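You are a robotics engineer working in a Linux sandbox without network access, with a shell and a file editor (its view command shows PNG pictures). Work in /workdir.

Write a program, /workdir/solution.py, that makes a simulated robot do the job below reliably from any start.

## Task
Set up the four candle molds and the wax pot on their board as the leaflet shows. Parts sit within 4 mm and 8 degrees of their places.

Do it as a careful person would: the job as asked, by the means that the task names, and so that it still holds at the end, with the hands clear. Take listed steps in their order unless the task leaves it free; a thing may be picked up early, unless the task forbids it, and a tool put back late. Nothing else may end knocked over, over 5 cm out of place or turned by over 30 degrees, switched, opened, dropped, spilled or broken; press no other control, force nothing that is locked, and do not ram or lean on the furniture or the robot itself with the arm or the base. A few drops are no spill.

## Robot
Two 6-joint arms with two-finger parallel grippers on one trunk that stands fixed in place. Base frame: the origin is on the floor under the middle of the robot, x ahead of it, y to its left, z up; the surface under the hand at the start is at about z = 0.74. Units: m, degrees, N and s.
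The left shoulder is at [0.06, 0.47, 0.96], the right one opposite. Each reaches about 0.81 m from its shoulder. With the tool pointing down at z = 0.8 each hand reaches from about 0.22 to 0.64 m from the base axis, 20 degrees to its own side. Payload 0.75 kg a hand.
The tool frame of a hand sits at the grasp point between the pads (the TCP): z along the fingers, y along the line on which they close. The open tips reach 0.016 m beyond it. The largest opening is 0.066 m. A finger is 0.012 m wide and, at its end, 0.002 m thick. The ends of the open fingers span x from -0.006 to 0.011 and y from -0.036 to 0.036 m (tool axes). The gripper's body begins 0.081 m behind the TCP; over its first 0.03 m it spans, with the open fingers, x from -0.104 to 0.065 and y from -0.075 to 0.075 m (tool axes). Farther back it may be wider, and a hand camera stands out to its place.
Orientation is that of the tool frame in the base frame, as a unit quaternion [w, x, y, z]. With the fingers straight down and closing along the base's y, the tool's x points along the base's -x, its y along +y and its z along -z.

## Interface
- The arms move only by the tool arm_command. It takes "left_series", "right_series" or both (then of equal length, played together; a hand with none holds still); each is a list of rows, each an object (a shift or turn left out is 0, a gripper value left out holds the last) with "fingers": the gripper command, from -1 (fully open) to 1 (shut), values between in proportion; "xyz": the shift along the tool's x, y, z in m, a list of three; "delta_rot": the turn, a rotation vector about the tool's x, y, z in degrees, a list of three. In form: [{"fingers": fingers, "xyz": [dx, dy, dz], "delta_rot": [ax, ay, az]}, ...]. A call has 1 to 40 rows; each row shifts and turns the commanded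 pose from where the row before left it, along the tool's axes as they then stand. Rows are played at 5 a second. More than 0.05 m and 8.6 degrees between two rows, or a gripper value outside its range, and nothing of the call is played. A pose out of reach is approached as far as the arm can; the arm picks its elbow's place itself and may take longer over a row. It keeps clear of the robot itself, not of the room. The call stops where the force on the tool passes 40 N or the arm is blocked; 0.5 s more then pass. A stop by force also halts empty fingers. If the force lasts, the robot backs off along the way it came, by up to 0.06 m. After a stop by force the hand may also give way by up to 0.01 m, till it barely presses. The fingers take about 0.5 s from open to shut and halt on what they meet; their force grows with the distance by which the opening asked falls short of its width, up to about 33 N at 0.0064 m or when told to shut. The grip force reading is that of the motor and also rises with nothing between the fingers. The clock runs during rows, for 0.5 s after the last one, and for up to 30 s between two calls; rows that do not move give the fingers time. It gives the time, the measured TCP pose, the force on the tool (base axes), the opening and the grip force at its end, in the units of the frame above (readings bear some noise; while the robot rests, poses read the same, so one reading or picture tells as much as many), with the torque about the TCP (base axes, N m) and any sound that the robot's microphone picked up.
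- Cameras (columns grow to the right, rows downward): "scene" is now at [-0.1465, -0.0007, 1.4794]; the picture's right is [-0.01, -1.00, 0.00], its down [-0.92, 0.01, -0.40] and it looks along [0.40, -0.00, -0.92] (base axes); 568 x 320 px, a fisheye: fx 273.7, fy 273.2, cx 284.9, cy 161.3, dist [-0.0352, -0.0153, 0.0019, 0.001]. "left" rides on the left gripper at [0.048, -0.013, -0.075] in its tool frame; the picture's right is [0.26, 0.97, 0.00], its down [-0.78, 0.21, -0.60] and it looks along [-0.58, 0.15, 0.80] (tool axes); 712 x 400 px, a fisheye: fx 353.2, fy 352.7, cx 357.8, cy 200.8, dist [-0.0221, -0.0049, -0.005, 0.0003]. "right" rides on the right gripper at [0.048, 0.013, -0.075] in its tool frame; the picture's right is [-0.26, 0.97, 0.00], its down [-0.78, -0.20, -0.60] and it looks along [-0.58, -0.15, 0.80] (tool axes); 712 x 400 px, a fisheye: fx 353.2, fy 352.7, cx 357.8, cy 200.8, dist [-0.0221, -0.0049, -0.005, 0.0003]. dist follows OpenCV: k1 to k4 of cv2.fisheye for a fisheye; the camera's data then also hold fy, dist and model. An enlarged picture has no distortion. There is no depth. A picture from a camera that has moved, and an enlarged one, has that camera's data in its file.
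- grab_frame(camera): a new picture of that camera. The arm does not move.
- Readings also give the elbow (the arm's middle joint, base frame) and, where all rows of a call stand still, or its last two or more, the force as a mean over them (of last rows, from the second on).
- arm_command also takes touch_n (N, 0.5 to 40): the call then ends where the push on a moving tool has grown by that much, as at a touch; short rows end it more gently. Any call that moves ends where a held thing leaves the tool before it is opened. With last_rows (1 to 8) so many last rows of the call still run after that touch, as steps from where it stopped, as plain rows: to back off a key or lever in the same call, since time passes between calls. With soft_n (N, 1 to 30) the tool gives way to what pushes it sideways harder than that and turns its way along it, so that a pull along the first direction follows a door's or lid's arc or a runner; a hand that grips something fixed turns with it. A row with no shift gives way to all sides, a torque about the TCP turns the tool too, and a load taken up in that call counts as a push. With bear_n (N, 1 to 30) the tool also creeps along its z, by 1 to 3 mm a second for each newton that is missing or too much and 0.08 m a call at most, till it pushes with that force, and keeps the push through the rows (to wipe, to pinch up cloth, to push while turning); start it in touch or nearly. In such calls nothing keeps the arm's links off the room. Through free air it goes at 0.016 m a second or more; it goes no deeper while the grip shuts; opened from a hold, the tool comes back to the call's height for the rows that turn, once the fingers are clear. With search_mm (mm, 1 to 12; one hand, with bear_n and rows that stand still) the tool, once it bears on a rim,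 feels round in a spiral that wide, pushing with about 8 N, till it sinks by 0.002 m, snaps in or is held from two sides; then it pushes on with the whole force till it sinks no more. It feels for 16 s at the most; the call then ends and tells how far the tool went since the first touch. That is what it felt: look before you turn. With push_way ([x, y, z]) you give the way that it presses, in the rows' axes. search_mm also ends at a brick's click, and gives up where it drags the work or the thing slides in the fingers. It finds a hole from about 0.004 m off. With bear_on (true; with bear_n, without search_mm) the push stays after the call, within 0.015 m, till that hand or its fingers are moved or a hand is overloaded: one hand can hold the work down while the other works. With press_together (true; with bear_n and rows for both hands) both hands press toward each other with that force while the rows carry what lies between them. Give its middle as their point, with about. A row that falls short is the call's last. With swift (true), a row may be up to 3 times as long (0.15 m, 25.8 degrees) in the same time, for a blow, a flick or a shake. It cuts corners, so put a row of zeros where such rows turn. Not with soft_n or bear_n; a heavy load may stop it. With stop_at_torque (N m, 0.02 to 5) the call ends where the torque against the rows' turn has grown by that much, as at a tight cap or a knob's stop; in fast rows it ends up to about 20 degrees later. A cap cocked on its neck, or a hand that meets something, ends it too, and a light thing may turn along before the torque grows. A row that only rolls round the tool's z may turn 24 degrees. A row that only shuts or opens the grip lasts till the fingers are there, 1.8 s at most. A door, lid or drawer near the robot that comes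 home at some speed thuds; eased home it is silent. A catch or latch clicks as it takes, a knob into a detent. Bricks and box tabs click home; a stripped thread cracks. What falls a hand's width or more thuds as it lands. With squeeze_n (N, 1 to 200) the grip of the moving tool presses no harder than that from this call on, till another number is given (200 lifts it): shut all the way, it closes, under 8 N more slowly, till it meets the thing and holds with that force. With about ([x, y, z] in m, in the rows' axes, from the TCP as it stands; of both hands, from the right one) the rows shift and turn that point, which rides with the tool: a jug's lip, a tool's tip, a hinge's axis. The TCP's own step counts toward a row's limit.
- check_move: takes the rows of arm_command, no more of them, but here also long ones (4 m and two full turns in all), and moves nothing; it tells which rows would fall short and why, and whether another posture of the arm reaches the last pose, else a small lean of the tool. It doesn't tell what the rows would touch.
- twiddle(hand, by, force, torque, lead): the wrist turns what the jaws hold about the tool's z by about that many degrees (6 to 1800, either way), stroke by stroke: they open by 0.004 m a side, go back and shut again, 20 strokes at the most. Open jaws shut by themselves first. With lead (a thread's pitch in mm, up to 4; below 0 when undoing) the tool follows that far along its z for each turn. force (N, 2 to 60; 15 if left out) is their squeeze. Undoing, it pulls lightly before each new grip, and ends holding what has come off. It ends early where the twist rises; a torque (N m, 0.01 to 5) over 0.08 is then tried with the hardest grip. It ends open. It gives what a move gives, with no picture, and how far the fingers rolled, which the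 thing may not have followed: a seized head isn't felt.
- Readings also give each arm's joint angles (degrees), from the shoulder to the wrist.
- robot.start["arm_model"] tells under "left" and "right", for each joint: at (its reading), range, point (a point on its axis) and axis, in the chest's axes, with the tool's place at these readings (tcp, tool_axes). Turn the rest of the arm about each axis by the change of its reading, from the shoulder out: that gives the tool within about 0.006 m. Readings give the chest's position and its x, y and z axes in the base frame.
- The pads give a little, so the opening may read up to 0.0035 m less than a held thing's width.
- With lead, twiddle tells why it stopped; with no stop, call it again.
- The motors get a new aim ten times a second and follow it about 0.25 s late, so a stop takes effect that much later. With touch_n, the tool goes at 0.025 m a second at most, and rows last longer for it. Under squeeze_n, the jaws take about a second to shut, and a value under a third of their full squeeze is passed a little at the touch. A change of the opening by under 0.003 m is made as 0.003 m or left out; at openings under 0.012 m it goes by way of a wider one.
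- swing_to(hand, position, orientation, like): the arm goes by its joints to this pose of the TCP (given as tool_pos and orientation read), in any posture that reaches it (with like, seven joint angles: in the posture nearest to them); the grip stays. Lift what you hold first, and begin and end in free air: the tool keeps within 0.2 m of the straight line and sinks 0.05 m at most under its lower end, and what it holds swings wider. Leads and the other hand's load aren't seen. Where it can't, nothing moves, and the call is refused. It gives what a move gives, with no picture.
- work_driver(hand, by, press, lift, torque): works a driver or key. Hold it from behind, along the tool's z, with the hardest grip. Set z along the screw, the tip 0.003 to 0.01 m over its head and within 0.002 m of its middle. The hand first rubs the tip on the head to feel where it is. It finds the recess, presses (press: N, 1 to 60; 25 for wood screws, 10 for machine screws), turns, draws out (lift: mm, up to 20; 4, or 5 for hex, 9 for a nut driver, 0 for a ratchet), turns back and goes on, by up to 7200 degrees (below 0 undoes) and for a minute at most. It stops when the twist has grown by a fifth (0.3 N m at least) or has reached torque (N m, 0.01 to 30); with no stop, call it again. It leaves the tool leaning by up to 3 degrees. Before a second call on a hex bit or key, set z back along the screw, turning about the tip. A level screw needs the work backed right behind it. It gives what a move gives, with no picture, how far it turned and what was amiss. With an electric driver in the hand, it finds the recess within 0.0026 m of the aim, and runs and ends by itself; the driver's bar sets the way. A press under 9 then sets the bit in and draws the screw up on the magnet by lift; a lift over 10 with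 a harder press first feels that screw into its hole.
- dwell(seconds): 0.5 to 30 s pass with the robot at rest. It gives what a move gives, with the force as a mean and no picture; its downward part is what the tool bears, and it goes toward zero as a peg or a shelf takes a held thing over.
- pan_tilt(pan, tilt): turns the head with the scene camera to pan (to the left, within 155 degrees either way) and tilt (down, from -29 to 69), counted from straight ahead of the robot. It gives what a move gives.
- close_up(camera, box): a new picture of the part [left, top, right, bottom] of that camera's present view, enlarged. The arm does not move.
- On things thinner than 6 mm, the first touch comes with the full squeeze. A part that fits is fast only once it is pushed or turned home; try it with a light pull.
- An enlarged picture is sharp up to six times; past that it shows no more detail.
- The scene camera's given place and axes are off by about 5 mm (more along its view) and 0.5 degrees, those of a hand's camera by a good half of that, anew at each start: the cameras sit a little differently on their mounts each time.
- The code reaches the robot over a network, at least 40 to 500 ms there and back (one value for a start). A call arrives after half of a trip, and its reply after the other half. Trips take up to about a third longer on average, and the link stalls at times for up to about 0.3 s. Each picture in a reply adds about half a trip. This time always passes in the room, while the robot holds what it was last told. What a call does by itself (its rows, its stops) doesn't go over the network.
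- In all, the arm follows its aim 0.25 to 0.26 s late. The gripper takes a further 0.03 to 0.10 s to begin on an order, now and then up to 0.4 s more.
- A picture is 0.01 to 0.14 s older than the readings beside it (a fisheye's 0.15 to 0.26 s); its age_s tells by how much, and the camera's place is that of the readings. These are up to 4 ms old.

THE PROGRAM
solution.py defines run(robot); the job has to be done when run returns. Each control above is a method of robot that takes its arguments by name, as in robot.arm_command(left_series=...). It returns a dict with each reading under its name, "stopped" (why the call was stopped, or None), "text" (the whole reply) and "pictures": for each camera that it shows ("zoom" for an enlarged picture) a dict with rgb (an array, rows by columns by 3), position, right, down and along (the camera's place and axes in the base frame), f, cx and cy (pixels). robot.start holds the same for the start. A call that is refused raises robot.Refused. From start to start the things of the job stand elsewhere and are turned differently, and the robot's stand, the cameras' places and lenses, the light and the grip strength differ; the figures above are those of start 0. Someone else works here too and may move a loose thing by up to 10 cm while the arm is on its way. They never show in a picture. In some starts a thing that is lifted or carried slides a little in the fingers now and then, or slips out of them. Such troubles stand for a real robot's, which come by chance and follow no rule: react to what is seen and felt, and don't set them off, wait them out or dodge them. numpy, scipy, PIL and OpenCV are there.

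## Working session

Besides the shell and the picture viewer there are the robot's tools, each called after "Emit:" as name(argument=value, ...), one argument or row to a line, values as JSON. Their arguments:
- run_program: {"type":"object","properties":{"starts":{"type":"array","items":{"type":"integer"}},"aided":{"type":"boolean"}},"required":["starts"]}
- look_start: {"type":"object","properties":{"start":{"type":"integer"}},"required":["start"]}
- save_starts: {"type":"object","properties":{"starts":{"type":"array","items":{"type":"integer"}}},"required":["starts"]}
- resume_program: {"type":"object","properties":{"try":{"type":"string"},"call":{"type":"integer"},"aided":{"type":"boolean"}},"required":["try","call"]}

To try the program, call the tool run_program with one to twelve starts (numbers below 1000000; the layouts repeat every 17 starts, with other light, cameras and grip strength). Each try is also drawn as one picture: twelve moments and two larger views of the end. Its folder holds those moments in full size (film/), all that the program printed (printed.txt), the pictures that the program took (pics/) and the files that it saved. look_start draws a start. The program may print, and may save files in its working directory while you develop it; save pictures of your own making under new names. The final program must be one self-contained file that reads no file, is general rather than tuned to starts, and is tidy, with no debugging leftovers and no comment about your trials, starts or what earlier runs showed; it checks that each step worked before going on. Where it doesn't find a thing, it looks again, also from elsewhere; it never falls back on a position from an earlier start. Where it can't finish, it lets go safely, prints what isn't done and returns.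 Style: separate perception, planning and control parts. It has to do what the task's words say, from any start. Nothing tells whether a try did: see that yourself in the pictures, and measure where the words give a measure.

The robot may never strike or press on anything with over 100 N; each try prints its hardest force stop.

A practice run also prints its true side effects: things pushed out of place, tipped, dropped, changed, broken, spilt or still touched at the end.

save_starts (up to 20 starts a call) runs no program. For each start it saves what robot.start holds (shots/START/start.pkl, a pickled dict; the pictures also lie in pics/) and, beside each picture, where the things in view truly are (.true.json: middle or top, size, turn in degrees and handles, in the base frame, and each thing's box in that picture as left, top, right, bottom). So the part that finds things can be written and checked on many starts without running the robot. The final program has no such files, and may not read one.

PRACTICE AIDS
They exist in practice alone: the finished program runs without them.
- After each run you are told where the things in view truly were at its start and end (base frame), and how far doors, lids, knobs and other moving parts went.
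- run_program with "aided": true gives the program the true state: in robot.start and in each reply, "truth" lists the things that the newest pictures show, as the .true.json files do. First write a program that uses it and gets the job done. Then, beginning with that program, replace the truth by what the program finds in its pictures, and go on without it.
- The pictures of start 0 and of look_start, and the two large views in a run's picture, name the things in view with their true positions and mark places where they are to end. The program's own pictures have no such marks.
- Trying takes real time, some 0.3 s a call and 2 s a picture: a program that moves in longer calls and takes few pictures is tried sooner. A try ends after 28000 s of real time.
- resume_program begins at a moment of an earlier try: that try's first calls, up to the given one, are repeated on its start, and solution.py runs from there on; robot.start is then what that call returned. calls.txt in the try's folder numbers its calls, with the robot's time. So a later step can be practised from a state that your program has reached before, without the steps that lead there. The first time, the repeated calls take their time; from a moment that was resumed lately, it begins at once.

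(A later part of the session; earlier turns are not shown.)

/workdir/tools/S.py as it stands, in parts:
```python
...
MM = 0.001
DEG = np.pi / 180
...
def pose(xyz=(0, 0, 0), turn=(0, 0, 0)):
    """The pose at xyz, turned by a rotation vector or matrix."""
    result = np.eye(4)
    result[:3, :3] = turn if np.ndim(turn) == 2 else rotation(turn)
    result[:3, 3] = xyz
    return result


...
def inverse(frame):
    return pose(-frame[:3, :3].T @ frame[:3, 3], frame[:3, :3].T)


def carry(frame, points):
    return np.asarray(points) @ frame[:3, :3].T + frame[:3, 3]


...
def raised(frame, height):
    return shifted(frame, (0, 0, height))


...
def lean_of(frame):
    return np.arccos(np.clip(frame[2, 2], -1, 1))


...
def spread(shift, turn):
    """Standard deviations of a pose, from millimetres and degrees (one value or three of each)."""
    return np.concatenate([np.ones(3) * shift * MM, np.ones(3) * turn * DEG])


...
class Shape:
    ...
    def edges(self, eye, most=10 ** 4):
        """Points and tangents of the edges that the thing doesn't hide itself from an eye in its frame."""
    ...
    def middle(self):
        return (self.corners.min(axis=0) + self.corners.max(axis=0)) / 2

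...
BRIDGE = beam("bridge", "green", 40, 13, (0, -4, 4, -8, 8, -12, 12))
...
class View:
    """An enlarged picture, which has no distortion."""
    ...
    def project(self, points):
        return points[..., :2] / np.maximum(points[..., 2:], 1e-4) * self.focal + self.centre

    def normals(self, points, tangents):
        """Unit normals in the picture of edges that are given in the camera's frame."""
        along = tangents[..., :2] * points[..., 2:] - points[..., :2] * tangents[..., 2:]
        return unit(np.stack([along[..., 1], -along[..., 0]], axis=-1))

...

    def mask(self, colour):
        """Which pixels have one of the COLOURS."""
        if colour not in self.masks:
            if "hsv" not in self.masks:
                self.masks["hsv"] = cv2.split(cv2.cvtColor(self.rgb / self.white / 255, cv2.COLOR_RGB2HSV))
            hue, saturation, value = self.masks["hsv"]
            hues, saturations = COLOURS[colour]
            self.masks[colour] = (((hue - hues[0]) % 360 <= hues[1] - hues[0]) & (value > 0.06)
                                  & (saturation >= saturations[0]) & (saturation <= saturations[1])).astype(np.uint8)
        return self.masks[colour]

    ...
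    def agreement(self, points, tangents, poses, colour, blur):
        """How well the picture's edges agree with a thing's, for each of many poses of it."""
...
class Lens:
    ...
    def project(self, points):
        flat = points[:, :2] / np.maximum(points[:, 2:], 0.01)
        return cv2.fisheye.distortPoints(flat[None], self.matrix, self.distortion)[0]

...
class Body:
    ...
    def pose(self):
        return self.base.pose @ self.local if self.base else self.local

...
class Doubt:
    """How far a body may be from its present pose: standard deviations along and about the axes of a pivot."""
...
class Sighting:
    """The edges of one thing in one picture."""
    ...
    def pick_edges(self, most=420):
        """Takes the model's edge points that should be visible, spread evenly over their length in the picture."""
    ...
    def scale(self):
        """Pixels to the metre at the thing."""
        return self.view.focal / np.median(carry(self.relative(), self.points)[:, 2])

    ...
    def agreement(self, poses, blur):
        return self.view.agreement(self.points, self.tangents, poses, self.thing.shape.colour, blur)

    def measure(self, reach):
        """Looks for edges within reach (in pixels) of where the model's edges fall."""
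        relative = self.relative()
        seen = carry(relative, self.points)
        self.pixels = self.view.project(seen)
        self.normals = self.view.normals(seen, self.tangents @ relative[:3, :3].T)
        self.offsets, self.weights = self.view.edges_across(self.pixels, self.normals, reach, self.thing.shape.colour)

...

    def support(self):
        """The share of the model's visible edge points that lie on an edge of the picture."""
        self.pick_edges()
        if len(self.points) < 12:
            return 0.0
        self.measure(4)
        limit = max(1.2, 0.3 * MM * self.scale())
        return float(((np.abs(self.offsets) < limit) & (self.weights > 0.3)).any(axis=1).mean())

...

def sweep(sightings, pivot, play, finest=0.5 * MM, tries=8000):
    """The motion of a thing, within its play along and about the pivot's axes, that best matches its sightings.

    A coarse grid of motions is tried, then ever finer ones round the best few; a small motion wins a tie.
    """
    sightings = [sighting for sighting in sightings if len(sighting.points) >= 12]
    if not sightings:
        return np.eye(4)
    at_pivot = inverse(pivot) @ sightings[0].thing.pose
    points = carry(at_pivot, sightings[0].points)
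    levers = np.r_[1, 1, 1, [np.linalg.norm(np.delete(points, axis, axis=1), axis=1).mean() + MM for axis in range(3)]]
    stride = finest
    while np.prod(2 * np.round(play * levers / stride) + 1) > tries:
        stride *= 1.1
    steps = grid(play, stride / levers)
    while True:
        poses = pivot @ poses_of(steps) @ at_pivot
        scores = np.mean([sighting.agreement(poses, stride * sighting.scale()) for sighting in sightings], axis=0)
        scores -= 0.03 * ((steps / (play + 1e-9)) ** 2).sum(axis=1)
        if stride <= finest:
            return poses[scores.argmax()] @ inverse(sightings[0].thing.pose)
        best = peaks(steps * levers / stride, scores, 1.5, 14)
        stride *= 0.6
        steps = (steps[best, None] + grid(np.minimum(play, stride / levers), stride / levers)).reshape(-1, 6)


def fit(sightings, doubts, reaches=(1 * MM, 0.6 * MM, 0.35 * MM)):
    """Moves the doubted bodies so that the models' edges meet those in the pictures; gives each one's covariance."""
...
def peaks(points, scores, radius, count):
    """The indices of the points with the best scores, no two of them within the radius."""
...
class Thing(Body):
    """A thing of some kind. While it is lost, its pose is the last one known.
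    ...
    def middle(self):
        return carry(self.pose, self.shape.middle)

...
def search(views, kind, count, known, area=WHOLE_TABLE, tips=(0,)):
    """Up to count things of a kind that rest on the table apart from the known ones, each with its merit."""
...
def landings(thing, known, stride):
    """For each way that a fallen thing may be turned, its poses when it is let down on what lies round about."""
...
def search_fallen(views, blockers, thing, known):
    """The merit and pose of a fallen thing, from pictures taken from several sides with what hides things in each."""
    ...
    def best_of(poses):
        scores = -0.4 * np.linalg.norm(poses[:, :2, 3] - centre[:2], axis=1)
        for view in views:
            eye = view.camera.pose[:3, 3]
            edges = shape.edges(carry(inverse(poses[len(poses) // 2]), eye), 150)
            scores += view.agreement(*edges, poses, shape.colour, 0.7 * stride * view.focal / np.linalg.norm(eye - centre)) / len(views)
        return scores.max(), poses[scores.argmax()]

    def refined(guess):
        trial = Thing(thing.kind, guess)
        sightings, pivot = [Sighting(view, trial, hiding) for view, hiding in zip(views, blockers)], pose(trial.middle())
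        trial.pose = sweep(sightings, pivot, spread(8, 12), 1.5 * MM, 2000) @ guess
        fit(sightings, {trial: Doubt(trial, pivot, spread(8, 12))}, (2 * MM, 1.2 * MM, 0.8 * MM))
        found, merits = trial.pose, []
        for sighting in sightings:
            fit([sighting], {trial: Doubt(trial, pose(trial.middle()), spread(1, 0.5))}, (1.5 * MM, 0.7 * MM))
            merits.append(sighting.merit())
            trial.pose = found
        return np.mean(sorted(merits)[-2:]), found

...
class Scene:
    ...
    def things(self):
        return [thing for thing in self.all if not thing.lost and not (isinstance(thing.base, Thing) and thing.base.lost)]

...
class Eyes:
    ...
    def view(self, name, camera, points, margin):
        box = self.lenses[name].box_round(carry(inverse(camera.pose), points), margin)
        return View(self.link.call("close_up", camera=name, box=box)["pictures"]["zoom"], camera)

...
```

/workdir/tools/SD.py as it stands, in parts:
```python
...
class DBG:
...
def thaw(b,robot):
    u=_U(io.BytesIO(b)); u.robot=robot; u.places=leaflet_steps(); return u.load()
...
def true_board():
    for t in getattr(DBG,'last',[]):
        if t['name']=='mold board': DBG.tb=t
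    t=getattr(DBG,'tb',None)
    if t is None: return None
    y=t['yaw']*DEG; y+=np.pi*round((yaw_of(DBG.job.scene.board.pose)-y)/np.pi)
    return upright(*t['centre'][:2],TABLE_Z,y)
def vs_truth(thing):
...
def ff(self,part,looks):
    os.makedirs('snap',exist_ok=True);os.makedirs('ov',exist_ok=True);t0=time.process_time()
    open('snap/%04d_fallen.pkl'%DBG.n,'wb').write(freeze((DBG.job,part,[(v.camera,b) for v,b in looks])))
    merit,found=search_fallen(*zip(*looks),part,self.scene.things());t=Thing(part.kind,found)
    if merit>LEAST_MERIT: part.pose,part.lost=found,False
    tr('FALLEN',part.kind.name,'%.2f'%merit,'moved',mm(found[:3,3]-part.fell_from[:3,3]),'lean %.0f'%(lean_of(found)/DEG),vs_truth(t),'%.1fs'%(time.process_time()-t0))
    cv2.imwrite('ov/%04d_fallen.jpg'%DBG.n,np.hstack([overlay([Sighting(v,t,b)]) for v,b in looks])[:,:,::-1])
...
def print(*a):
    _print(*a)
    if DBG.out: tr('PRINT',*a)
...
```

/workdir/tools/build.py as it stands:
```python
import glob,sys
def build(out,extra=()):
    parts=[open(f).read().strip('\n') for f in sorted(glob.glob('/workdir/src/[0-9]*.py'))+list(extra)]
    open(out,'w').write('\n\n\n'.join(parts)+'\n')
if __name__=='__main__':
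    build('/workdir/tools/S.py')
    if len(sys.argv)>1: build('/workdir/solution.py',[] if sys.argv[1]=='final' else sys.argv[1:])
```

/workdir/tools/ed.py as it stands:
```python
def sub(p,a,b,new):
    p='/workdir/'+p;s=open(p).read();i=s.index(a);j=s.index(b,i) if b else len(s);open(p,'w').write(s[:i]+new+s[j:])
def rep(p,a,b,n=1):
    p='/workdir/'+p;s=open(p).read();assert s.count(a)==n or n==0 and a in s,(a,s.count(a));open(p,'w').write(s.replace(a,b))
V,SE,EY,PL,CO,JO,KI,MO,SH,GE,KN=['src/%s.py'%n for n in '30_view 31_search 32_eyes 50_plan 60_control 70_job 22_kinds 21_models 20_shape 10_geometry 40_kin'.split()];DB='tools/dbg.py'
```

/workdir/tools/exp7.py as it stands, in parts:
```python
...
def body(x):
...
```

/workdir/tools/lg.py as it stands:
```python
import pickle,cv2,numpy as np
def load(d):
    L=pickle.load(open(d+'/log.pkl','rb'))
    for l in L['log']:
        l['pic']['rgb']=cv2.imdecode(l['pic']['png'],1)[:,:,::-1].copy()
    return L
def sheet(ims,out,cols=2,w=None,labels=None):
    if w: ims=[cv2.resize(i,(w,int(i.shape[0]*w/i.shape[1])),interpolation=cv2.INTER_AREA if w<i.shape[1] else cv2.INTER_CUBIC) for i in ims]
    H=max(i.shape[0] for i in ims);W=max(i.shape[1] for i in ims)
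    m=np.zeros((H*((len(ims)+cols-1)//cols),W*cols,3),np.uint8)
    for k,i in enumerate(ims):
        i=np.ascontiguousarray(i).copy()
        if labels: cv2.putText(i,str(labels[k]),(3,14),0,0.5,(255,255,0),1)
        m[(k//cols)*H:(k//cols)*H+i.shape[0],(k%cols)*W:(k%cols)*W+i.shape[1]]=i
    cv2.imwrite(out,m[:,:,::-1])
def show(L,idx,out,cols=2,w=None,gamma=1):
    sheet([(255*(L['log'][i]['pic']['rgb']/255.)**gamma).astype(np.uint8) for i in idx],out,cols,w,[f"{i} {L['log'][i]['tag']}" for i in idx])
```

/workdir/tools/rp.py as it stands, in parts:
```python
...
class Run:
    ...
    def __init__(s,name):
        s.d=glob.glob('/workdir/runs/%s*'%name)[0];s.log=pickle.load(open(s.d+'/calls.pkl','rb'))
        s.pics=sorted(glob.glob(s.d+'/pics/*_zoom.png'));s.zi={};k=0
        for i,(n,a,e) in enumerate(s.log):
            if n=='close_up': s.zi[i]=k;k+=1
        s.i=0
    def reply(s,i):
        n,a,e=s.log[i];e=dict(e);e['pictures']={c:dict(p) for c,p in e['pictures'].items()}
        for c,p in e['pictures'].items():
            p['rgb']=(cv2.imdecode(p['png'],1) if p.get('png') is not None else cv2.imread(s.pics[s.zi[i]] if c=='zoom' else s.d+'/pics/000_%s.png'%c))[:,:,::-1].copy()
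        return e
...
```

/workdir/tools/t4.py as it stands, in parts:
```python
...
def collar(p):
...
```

View /workdir/view/a.png

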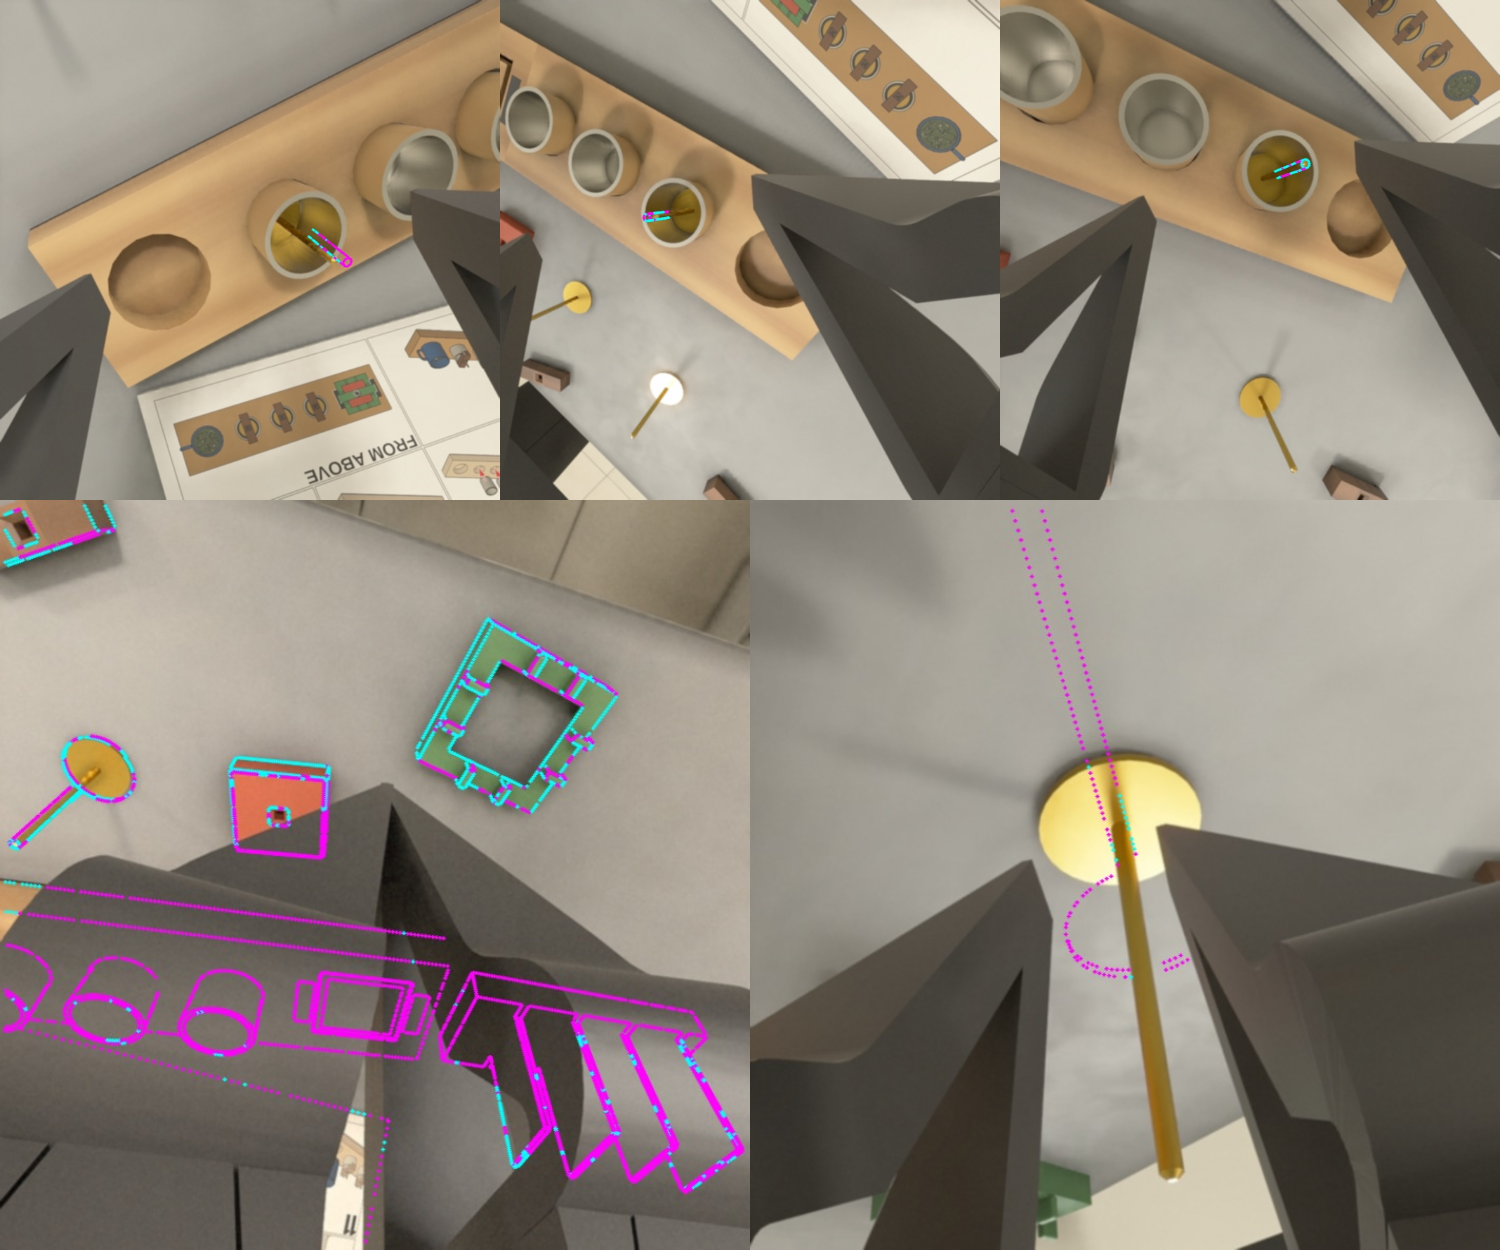

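```bash
cd /workdir/tools; cat > t63.py <<'E'
import glob,re,numpy as np,collections,sys
S=collections.defaultdict(list);B=[]
for d in sorted(sum((glob.glob('/workdir/runs/%s*'%p) for p in sys.argv[1:]),[])):
    try: L=open(d+'/trace.txt').read().split('\n')
    except: continue
    key=None
    for l in L:
        m=re.search(r'fill (.*) \((.*)\)',l)
        if m: kind=m[1]
        m=re.search(r'pass_gate \((.*)\)',l)
        if m: key=kind,m[1];S[key].append(0)
        if 'set_down' in l: key=None
        m=re.search(r'WATCH.*? L.*?@\((.*?)\).*\| collar.*?@\((.*?)\)',l)
        if m: w=np.array(m[2].split(),float)[:2]
        m=re.search(r'settle n\d+ off\((.*?)\)',l)
        if m: off=m[1]
        m=re.search(r'lower n\d+ to (\S+) off\((.*?)\) @\((.*?)\).*F(.*)',l)
        if m and key:
            S[key][-1]+=1
            if kind=='bridge': B.append('%s [%s] -> [%s] %s'%(d[14:],off,m[2],m[4]))
for k,v in S.items(): print(k,len(v),dict(sorted(collections.Counter(v).items())))
print('\n'.join(B))
E
python3 t63.py 02[1-9] 03
```

```text
('floor seal', '6.0') 17 {0: 1, 1: 14, 2: 2}
('wide panel', '36.0') 34 {0: 1, 1: 33}
('wide panel', '20.0') 33 {1: 32, 6: 1}
('narrow panel', '100.0') 32 {0: 1, 1: 29, 2: 2}
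('narrow panel', '36.0') 31 {1: 31}
('narrow panel', '20.0') 31 {1: 28, 2: 3}
('collar', '10.0') 16 {0: 1, 1: 13, 2: 2}
('bridge', '13.0') 18 {0: 1, 1: 9, 2: 5, 4: 3}
('long wick pin', '92.0') 16 {0: 1, 1: 14, 5: 1}
('long wick pin', '10.0') 15 {1: 14, 5: 1}
('votive mold', '20.0') 40 {0: 1, 1: 37, 2: 2}
('short wick pin', '46.0') 39 {0: 2, 1: 35, 2: 1, 8: 1}
('wick bar', '38.0') 34 {1: 27, 2: 6, 3: 1}
('wick bar', '4.0') 34 {1: 29, 2: 3, 3: 2}
('wax pot', '20.0') 11 {0: 1, 1: 10}
023_start17 [-0.3 -0.2 -0.6] -> [0.8 -1.0 2.1] [ 0 -1  2] 
023_start39 [0.2 -0.5 0.9] -> [3.8 -2.8 11.8] [-3  2 11] 
023_start39 [0.3 0.2 -0.2] -> [0.1 -0.1 0.4] [0 0 1] 
023_start42 [0.4 0.0 0.9] -> [1.5 -0.8 2.2] [1 0 4] 
023_start43 [-0.3 0.0 -0.3] -> [0.2 0.0 0.6] [-4  4 -2] 
025_start21 [0.6 -0.5 0.4] -> [0.2 -0.1 -1.2] [-4  6  2] 
025_start21 [-0.3 0.3 -1.2] -> [2.3 2.0 2.5] [5 3 7] 
025_start28 [0.8 0.2 0.1] -> [2.1 -2.8 3.2] [ 0 -2  6] 
025_start28 [-0.7 -0.2 0.8] -> [0.1 0.7 -2.1] [2 1 2] 
027_start36 [0.4 -0.6 0.1] -> [4.6 -2.1 10.6] [ 0  0 16] 
027_start36 [0.2 0.0 -0.7] -> [1.4 -1.4 10.1] [ 1 -2  4] 
027_start36 [-0.7 -0.3 0.1] -> [3.7 -2.5 10.5] [-3  0 15] 
027_start36 [-0.2 0.0 -0.6] -> [1.6 -0.3 3.2] [-2  1  5] 
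027_start37 [-0.1 0.4 -0.5] -> [1.0 -0.7 0.2] [-1  1  3] 
027_start41 [0.1 -0.6 0.3] -> [1.1 -2.9 10.0] [-6  5  2] 
027_start41 [-0.3 -0.6 -1.7] -> [1.1 -1.2 1.5] [ 5 -3  1] 
027_start49 [-0.4 -0.7 -0.2] -> [4.6 -3.5 13.0] [-2  2 10] 
027_start49 [-0.6 -0.1 1.1] -> [2.4 -2.9 8.3] [-4  0  7] 
029_start36 [-0.1 0.4 0.5] -> [-0.2 0.1 0.1] [-1  0  3] 
029_start38 [-0.4 -0.3 -1.0] -> [1.3 -0.1 0.6] [-6 -3  1] 
029_start40 [-0.3 0.0 -0.6] -> [2.0 -2.1 2.0] [ 3 -2  8] 
029_start40 [0.0 0.1 -0.2] -> [2.4 -0.3 10.7] [ 2 -2  4] 
029_start40 [-0.2 -0.8 0.5] -> [1.4 -0.3 0.8] [ 3 -2  4] 
029_start49 [-0.0 0.3 0.2] -> [4.7 -1.0 9.5] [ 4  1 10] 
029_start49 [-0.5 -0.4 0.6] -> [0.6 -0.4 -0.2] [ 0 -1  1] 
032_start17 [0.4 0.3 -0.5] -> [3.6 -1.6 7.3] [-1  0  8] 
032_start17 [0.7 0.3 0.5] -> [4.5 -1.1 10.1] [-3  2 10] 
032_start17 [0.6 -0.2 -0.7] -> [3.1 0.5 13.7] [-1  2  5] 
032_start17 [-0.5 0.1 0.1] -> [1.5 -1.0 2.9] [-2  2  4] 
032_start34 [0.3 0.3 -1.1] -> [1.7 -0.5 6.7] [-2  1  8] 
032_start34 [0.2 0.2 -1.0] -> [4.2 -1.4 10.6] [-3  1  8] 
032_start34 [-0.3 0.6 0.1] -> [3.9 -0.7 10.4] [ 0  0 10] 
032_start34 [-0.3 0.5 -0.4] -> [1.9 -0.5 4.2] [-1  0  6] 
```

```bash
cd /workdir/tools; cat > t64.py <<'E'
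import glob,re,numpy as np,collections,sys,pickle
np.set_printoptions(precision=1,suppress=True,linewidth=200)
KIND=sys.argv[1]
for d in sorted(sum((glob.glob('/workdir/runs/%s*'%p) for p in sys.argv[2:]),[])):
    try: L=open(d+'/trace.txt').read().split('\n');log=pickle.load(open(d+'/calls.pkl','rb'))
    except: continue
    key=None
    for l in L:
        m=re.search(r'fill (.*) \((.*)\)',l)
        if m: kind=m[1]
        if 'pass_gate' in l: key=1
        if 'set_down' in l: key=None
        m=re.search(r'insert (\w) lean(\d+).*q\[(.*)\]',l)
        if m: side={'l':'left','r':'right'}[m[1]];q=m[3]
        m=re.search(r'WATCH.*? L.*?@\((.*?)\)\(.*?\) (?:ERR \((.*?)\))?.*\| collar.*?@\((.*?)\)\(.*?\) (?:ERR \((.*?)\))?',l)
        if m: err=np.array(m[2].split(),float)-np.array(m[4].split(),float) if m[2] and m[4] else np.zeros(3)*np.nan
        m=re.search(r'settle n\d+ off\((.*?)\)',l)
        if m: off=np.array(m[1].split(),float)
        m=re.search(r'(\d+) .*lower n(\d+) to (\S+) off\((.*?)\) @\((.*?)\).*F(.*)',l)
        if m and key and kind==KIND:
            n,k=int(m[1]),int(m[2]);P=[np.array(log[i][2][side+'_tool_pos'])*1e3 for i in range(n-k-1,n) if side+'_tool_pos' in log[i][2]]
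            if len(P)==k: P=[np.array(log[n-k-2][2][side+'_tool_pos'])*1e3]+P
            F=[log[i][2][side+'_wrist_force'][2] for i in range(n-k,n)]
            print(d[14:],side[0],q[:14],'estErr(x,y)',np.array([err[1],-err[0]]),'off',off,'->',*[(off+p-P[0]) for p in P[1:]],np.round(F))
E
python3 t64.py bridge 02[1-9] 03 | cut -c1-200
```

```text
023_start17 l  33  38  69  - estErr(x,y) [-0.6 -0.5] off [-0.3 -0.2 -0.6] -> [-0.7 -0.6 -8.7] [  0.5  -1.  -14. ] [-1.  2.]
023_start39 l  42  34  75  - estErr(x,y) [-0.3 -0.5] off [ 0.2 -0.5  0.9] -> [ 0.6 -1.9 -3.6] [ 2.8 -2.4 -4.3] [ 4. 11.]
023_start39 l  42  34  75  - estErr(x,y) [ 0.  -0.4] off [ 0.3  0.2 -0.2] -> [-0.9 -0.1 -8.8] [ -0.2  -0.1 -15.6] [-1.  1.]
023_start42 l  32  35  74    estErr(x,y) [-0.1 -0.1] off [0.4 0.  0.9] -> [-0.7 -0.4 -6.4] [  1.6  -0.7 -13.9] [-1.  4.]
023_start43 l  46  44  58  - estErr(x,y) [-0.5  0.7] off [-0.3  0.  -0.3] -> [-0.6  0.2 -8.6] [  0.2   0.  -15.5] [-1. -2.]
025_start21 r 33 48 52 -7 77 estErr(x,y) [-0.5  0.7] off [ 0.6 -0.5  0.4] -> [ 0.6 -0.6  0.4] [ 0.6 -0.6  0.3] [1. 0.]
025_start21 r  27  52  44    estErr(x,y) [-0.2  0.2] off [-0.3  0.3 -1.2] -> [ -0.6   0.6 -11.4] [  0.8   1.4 -13.4] [  1.8   1.9 -13.5] [-3.  3.  7.]
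025_start28 r 35 50 49 -6 67 estErr(x,y) [-0.2  0.2] off [0.8 0.2 0.1] -> [0.8 0.2 0.1] [0.8 0.1 0.1] [-0. -0.]
025_start28 r  29  58  31  1 estErr(x,y) [0.8 0.2] off [-0.7 -0.2  0.8] -> [ -1.3   0.4 -10.8] [ -0.2   0.5 -18.2] [1. 2.]
027_start36 l  37  31  83 -1 estErr(x,y) [-0.2  0.2] off [ 0.4 -0.6  0.1] -> [ 2.1 -0.5 -4.5] [ 4.  -1.8 -5.3] [ 2. 16.]
027_start36 l  37  31  83 -1 estErr(x,y) [ 0.1 -0.2] off [ 0.2  0.  -0.7] -> [ 1.2 -1.4 -5.9] [4.]
027_start36 l  37  31  83 -1 estErr(x,y) [ 0.  -0.2] off [-0.7 -0.3  0.1] -> [-0.2 -1.1 -4.3] [ 3.2 -2.3 -5.3] [ 0. 15.]
027_start36 l  37  31  83 -1 estErr(x,y) [0.5 0.1] off [-0.2  0.  -0.6] -> [ 0.2  0.  -6.3] [  1.4  -0.1 -12.7] [-2.  5.]
027_start37 l  33  35  73    estErr(x,y) [-0.3  0.3] off [-0.1  0.4 -0.5] -> [-0.3  0.5 -9.1] [  1.   -0.5 -15.9] [-0.  3.]
027_start41 l  37  56  37    estErr(x,y) [0.3 0.5] off [ 0.1 -0.6  0.3] -> [ 0.8 -0.5 -4. ] [ 0.3 -2.3 -6.1] [0. 2.]
027_start41 l  37  56  37    estErr(x,y) [0.  0.7] off [-0.3 -0.6 -1.7] -> [ -0.3  -0.5 -12.5] [  0.5  -0.8 -14. ] [  0.4  -0.9 -14.5] [-2.  0.  1.]
027_start49 l    7   36   84 estErr(x,y) [-0.6  1. ] off [-0.4 -0.7 -0.2] -> [ 1.7 -0.6 -2.2] [ 4.1 -3.  -3.2] [ 2. 10.]
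027_start49 l    7   36   84 estErr(x,y) [-0.4 -0.2] off [-0.6 -0.1  1.1] -> [ 1.7  0.2 -2.5] [ 2.  -2.7 -7.7] [3. 7.]
029_start36 l  21  19 103  1 estErr(x,y) [ 0.5 -0.2] off [-0.1  0.4  0.5] -> [-0.9 -0.  -5.6] [ -0.2   0.2 -16. ] [0. 3.]
029_start38 r  26  51  45    estErr(x,y) [-0.3  0.6] off [-0.4 -0.3 -1. ] -> [ -0.7  -0.3 -10.7] [  0.   -0.4 -13.3] [  0.9  -0.2 -15.5] [ 0. -1.  1.]
029_start40 l  26  41  63  - estErr(x,y) [-0.2 -0. ] off [-0.3  0.  -0.6] -> [  0.4  -0.9 -10.5] [  1.1  -1.7 -13.2] [  1.7  -1.9 -13.9] [-1.  2.  8.]
029_start40 l  24  39  67    estErr(x,y) [0.1 0.1] off [ 0.   0.1 -0.2] -> [ 2.2 -0.1 -5.2] [4.]
029_start40 l  24  39  67    estErr(x,y) [0.  0.6] off [-0.2 -0.8  0.5] -> [ 0.3  0.2 -8.2] [  1.4  -0.3 -15.1] [-1.  4.]
029_start49 l    6   38   81 estErr(x,y) [-0.3  0.5] off [-0.   0.3  0.2] -> [ 1.  -0.3 -6.2] [ 4.2 -0.6 -6.6] [-0. 10.]
029_start49 l    6   38   81 estErr(x,y) [ 0. -0.] off [-0.5 -0.4  0.6] -> [-0.2 -0.4 -7.9] [  0.6  -0.4 -16.1] [-1.  1.]
032_start17 l  28  31  82  1 estErr(x,y) [ 0.6 -0.3] off [ 0.4  0.3 -0.5] -> [ 0.6 -0.1 -6. ] [ 2.9 -1.4 -8.9] [1. 8.]
032_start17 l  28  31  82  1 estErr(x,y) [-0.1  0.2] off [0.7 0.3 0.5] -> [ 0.9  0.3 -5.3] [ 3.9 -1.  -6.1] [ 1. 10.]
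032_start17 l  28  31  82  1 estErr(x,y) [-0.2 -0.2] off [ 0.6 -0.2 -0.7] -> [ 2.8  0.5 -2.3] [5.]
032_start17 l  28  31  82  1 estErr(x,y) [ 0.4 -0.6] off [-0.5  0.1  0.1] -> [ 0.6  0.1 -6.2] [  1.1  -0.9 -14. ] [2. 4.]
032_start34 l  33  37  71  - estErr(x,y) [-0.3  0.7] off [ 0.3  0.3 -1.1] -> [ 0.6  0.4 -6.7] [ 1.3 -0.4 -9.4] [4. 8.]
032_start34 l  33  37  71  - estErr(x,y) [-0.6 -0.8] off [ 0.2  0.2 -1. ] -> [ 0.4 -0.2 -5.2] [ 3.6 -1.2 -5.5] [-2.  8.]
032_start34 l  33  37  71  - estErr(x,y) [ 0.3 -0.9] off [-0.3  0.6  0.1] -> [ 0.3 -0.1 -5.4] [ 3.4 -0.6 -5.6] [ 1. 10.]
032_start34 l  33  37  71  - estErr(x,y) [0.8 0.2] off [-0.3  0.5 -0.4] -> [ 0.2  1.5 -5.3] [  1.5  -0.2 -11.9] [2. 6.]
```

```bash
cd /workdir/tools; export OMP_NUM_THREADS=1 OPENBLAS_NUM_THREADS=1; cat > e4.py <<'E'
from ed import *
sub(V,'    def support(self):','def sweep(','''    def share_on_edges(self):
        if len(self.points) < 12:
            return 0.0
        self.measure(4)
        limit = max(1.2, 0.3 * MM * self.scale())
        return float(((np.abs(self.offsets) < limit) & (self.weights > 0.3)).any(axis=1).mean())

    def support(self):
        """The share of the model's visible edge points that lie on an edge of the picture."""
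        self.pick_edges()
        return self.share_on_edges()

    def merit(self, expected=False):
        """How surely the thing is there, from 0 to 1, going by the edges that no known thing would explain as well.

        It counts against it if those are only a part of its edges, unless it is expected there.
        """
        self.pick_edges()
        if len(self.points) < 12:
            return 0.0
        known = np.vstack([np.zeros((1, 2)), *(self.view.outline(other) for other in self.blockers if other is not self.thing)])
        own = KDTree(known).query(self.view.project(carry(self.relative(), self.points)))[0] > 3 * MM * self.scale()
        self.points, self.tangents = self.points[own], self.tangents[own]
        support, weight = self.share_on_edges(), 1 if expected else (1 + self.in_sight * own.mean()) / 2
        return weight * (support + self.agreement(self.thing.pose[None], 1)[0]) / 2 if support else 0.0


''')
rep(V,'''    def mask(self, colour):''','''    def outline(self, body):
        """Pixels along the edges of a thing."""
        relative = inverse(self.camera.pose) @ body.pose
        return self.project(carry(relative, body.shape.edges(inverse(relative)[:3, 3])[0]))

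    def mask(self, colour):''')
sub(SE,'    def refined(guess):',None,'''    def refined(guess, play, expected=False):
        trial = Thing(thing.kind, guess)
        sightings, pivot = [Sighting(view, trial, hiding) for view, hiding in zip(views, blockers)], pose(trial.middle())
        trial.pose = sweep(sightings, pivot, play, 1.5 * MM, 2000) @ guess
        fit(sightings, {trial: Doubt(trial, pivot, play)}, (2 * MM, 1.2 * MM, 0.8 * MM))
        found, merits = trial.pose, []
        for sighting in sightings:
            fit([sighting], {trial: Doubt(trial, pose(trial.middle()), spread(1, 0.5))}, (1.5 * MM, 0.7 * MM))
            merits.append(sighting.merit(expected))
            trial.pose = found
        taken = any(np.linalg.norm(trial.middle() - other.middle()) < 10 * MM for other in known if other.kind is thing.kind)
        return 0.0 if taken else np.mean(sorted(merits)[-2:]), found

    scores, poses = map(np.array, zip(*map(best_of, landings(thing, known, stride))))
    outlines = (poses[:, :3, :3] * shape.size / 2).reshape(-1, 9), (poses @ np.r_[shape.middle, 1])[:, :3]
    guesses = list(poses[peaks(np.hstack(outlines), scores, 2 * stride, 12)])
    berths = [base.pose @ local for base, local in thing.berths.items()]
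    guesses += [best_of(np.array([raised(berth, height) for height in np.arange(0, 0.1, 0.004)]))[1] for berth in berths]
    return max([refined(guess, spread(8, 12)) for guess in guesses] + [refined(berth, spread(2, 2), True) for berth in berths],
               key=lambda pair: pair[0])
''')
E
python3 e4.py; cat > t65.py <<'E'
from rp import *
from builtins import print
import time
for f in sorted(sum((glob.glob('/workdir/runs/%s*/snap/*_fallen.pkl'%p) for p in sys.argv[1].split(',')),[])):
    name=f.split('/')[3];n=int(os.path.basename(f)[:4])
    if sys.argv[2:] and str(n) not in sys.argv[2:]: continue
    R=Run(name);J,part,cams=thaw(open(f,'rb').read(),R);DBG.job=J
    if part.kind is BRIDGE and not sys.argv[2:]: continue
    for m,_,e in R.log[:n]:
        if e.get('truth'): DBG.last=e['truth'];true_board()
    idx=[i for i in range(n) if R.log[i][0]=='close_up'][-len(cams):]
    views=[View(R.reply(i)['pictures']['zoom'],c) for i,(c,b) in zip(idx,cams)];t=time.time()
    allr=[]
    def mx(a,**k):
        if isinstance(a,list) and a and isinstance(a[0],tuple) and 'key' in k: allr.extend(a)
        return max(a,**k)
    SD.max=lambda *a,**k: mx(a[0],**k) if len(a)==1 else max(*a,**k)
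    merit,found=search_fallen(views,[b for c,b in cams],part,J.scene.things());th=Thing(part.kind,found);nb=len(part.berths)
    other=[m for m,p in allr if np.linalg.norm(Thing(part.kind,p).middle()-th.middle())>0.008]
    print(name,n,part.kind.name,'%.2f'%merit,'2nd %.2f'%max(other,default=0),'berths',[round(float(m),2) for m,p in allr[len(allr)-nb:]],'lean %.0f'%(lean_of(found)/DEG),vs_truth(th),'%.0fs'%(time.time()-t),flush=True)
E
(python3 t65.py 032_start17,032_start68 > /tmp/a.txt 2>&1 &) ; python3 t65.py 029,032_start34 > /tmp/b.txt 2>&1; sleep 20; cat /tmp/a.txt /tmp/b.txt
```

```text
032_start17 60 floor seal 0.84 2nd 0.00 berths [] lean 0 ERR (0.5 -0.2 0.5) yaw 0.5 tilt 0.3/0 20s
032_start17 74 floor seal 0.74 2nd 0.00 berths [] lean 0 ERR (0.4 -0.8 0.7) yaw 0.5 tilt 0.1/0 20s
032_start17 118 wide panel 0.74 2nd 0.23 berths [0.74] lean 0 ERR (-1.8 -1.1 -0.0) yaw 0.4 tilt 0.5/0 43s
032_start17 200 narrow panel 0.74 2nd 0.25 berths [0.74] lean 0 ERR (-1.4 -2.2 0.1) yaw 0.6 tilt 0.3/0 41s
032_start17 310 collar 0.70 2nd 0.24 berths [] lean 0 ERR (1.1 -2.4 0.0) yaw 0.7 tilt 0.2/0 30s
032_start17 423 long wick pin 0.80 2nd 0.50 berths [0.8] lean 1 ERR (0.7 -4.0 -0.7) yaw 0.0 tilt 0.9/1 16s
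032_start68 61 votive mold 0.76 2nd 0.34 berths [] lean 89 ERR (-1.7 1.1 -0.8) yaw 0.0 tilt 89.3/88 15s
029_start38 466 votive mold 0.74 2nd 0.43 berths [] lean 0 ERR (1.2 -0.3 0.5) yaw 0.0 tilt 0.1/0 14s
032_start34 61 floor seal 0.78 2nd 0.00 berths [0.78] lean 0 ERR (-0.4 -1.5 0.4) yaw 0.9 tilt 0.4/0 21s
032_start34 88 wide panel 0.61 2nd 0.32 berths [0.16, 0.32] lean 90 ERR (-0.4 -0.4 0.9) yaw -25.5 tilt 89.8/90 46s
032_start34 218 narrow panel 0.89 2nd 0.25 berths [0.01, 0.89] lean 0 ERR (-0.6 -0.6 0.1) yaw -0.6 tilt 0.2/0 39s
032_start34 281 collar 0.78 2nd 0.00 berths [0.78] lean 0 ERR (-0.2 -1.6 -0.1) yaw -0.1 tilt 0.3/0 31s
032_start34 407 long wick pin 0.28 2nd 0.26 berths [0.01, 0.0] lean 86  17s
032_start34 519 long wick pin 0.16 2nd 0.15 berths [0.0, 0.11] lean 33  15s
```

```bash
cd /workdir/tools; export OMP_NUM_THREADS=1 OPENBLAS_NUM_THREADS=1; cat > e5.py <<'E'
from ed import *
sub(V,'    def outline(self, body):','    def mask(self','')
sub(V,'        known = np.vstack([np.zeros((1, 2))','        self.points, self.tangents = self.points[own]','''        reach, others = 3 * MM * self.scale(), [other for other in self.blockers if other is not self.thing]
        known = np.vstack([np.zeros((1, 4)), *(Sighting(self.view, other, others).traces(reach) for other in others)])
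        own = KDTree(known).query(self.traces(reach))[0] > reach
''')
rep(V,'''    def merit(self, expected=False):''','''    def traces(self, reach):
        """Place and direction of the edges in the picture, so scaled that 15 degrees count as much as the reach."""
        relative = self.relative()
        seen = carry(relative, self.points)
        x, y = self.view.normals(seen, self.tangents @ relative[:3, :3].T).T
        return np.c_[self.view.project(seen), 2 * reach * (x * x - y * y), 4 * reach * x * y]

    def merit(self, expected=False):''')
E
python3 e5.py; cat /tmp/a.txt | tail -4; (python3 t65.py 032_start68,029_start38 > /tmp/a.txt 2>&1 &) ; python3 t65.py 032_start34 88 218 407 519 > /tmp/b.txt 2>&1; sleep 20; cat /tmp/a.txt /tmp/b.txt
```

```text
032_start17 310 collar 0.70 2nd 0.24 berths [] lean 0 ERR (1.1 -2.4 0.0) yaw 0.7 tilt 0.2/0 30s
032_start17 423 long wick pin 0.80 2nd 0.50 berths [0.8] lean 1 ERR (0.7 -4.0 -0.7) yaw 0.0 tilt 0.9/1 16s
032_start68 61 votive mold 0.76 2nd 0.34 berths [] lean 89 ERR (-1.7 1.1 -0.8) yaw 0.0 tilt 89.3/88 15s
032_start68 88 votive mold 0.90 2nd 0.30 berths [0.9] lean 0 ERR (-0.1 0.3 -0.2) yaw 0.0 tilt 0.3/0 21s
029_start38 466 votive mold 0.80 2nd 0.42 berths [] lean 0 ERR (1.2 -0.3 0.5) yaw 0.0 tilt 0.1/0 26s
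032_start68 61 votive mold 0.78 2nd 0.34 berths [] lean 89 ERR (-1.7 1.1 -0.8) yaw 0.0 tilt 89.3/88 25s
032_start68 88 votive mold 0.90 2nd 0.34 berths [0.9] lean 0 ERR (-0.1 0.3 -0.2) yaw 0.0 tilt 0.3/0 18s
032_start68 172 short wick pin 0.73 2nd 0.39 berths [] lean 100 ERR (0.4 0.1 0.4) yaw 0.0 tilt 99.7/99 14s
032_start68 219 short wick pin 0.59 2nd 0.33 berths [0.59] lean 1 ERR (-1.2 1.0 -1.6) yaw 0.0 tilt 1.3/0 15s
032_start68 245 short wick pin 0.33 2nd 0.10 berths [0.33] lean 0 ERR (-0.6 -1.6 -2.0) yaw 0.0 tilt 0.3/0 13s
032_start68 172 short wick pin 0.70 2nd 0.36 berths [] lean 100 ERR (0.4 0.1 0.4) yaw 0.0 tilt 99.7/99 18s
032_start68 219 short wick pin 0.60 2nd 0.31 berths [0.6] lean 1 ERR (-1.2 1.0 -1.6) yaw 0.0 tilt 1.3/0 26s
032_start68 245 short wick pin 0.03 2nd 0.01 berths [0.0] lean 106  23s
032_start34 88 wide panel 0.69 2nd 0.37 berths [0.21, 0.28] lean 90 ERR (-0.4 -0.4 0.9) yaw -25.5 tilt 89.8/90 67s
032_start34 218 narrow panel 0.86 2nd 0.27 berths [0.11, 0.86] lean 0 ERR (-0.6 -0.6 0.1) yaw -0.6 tilt 0.2/0 38s
032_start34 407 long wick pin 0.66 2nd 0.32 berths [0.04, 0.32] lean 6 ERR (0.1 -2.3 -0.5) yaw 0.0 tilt 6.5/7 15s
032_start34 519 long wick pin 0.27 2nd 0.26 berths [0.0, 0.27] lean 1 ERR (3.7 1.1 -8.7) yaw 0.0 tilt 0.9/19 13s
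```

```bash
cd /workdir; ls; wc -l src/*; ls runs | tail -30
```

```text
pics
runs
shots
solution.py
src
src_bak_0605
start0
tools
view
    21 src/00_head.py
    98 src/10_geometry.py
   129 src/20_shape.py
   107 src/21_models.py
   135 src/22_kinds.py
   365 src/30_view.py
   169 src/31_search.py
   242 src/32_eyes.py
   117 src/40_kin.py
   357 src/50_plan.py
   150 src/60_control.py
   302 src/70_job.py
  2192 total
023_start17
023_start39
023_start42
023_start43
024_start21
025_start21
025_start28
026_start28
027_start36
027_start37
027_start38
027_start40
027_start41
027_start49
028_start36
029_start36
029_start38
029_start40
029_start49
030_start1
030_start10
030_start13
030_start14
030_start15
030_start16
030_start2
031_start49
032_start17
032_start34
032_start68
```

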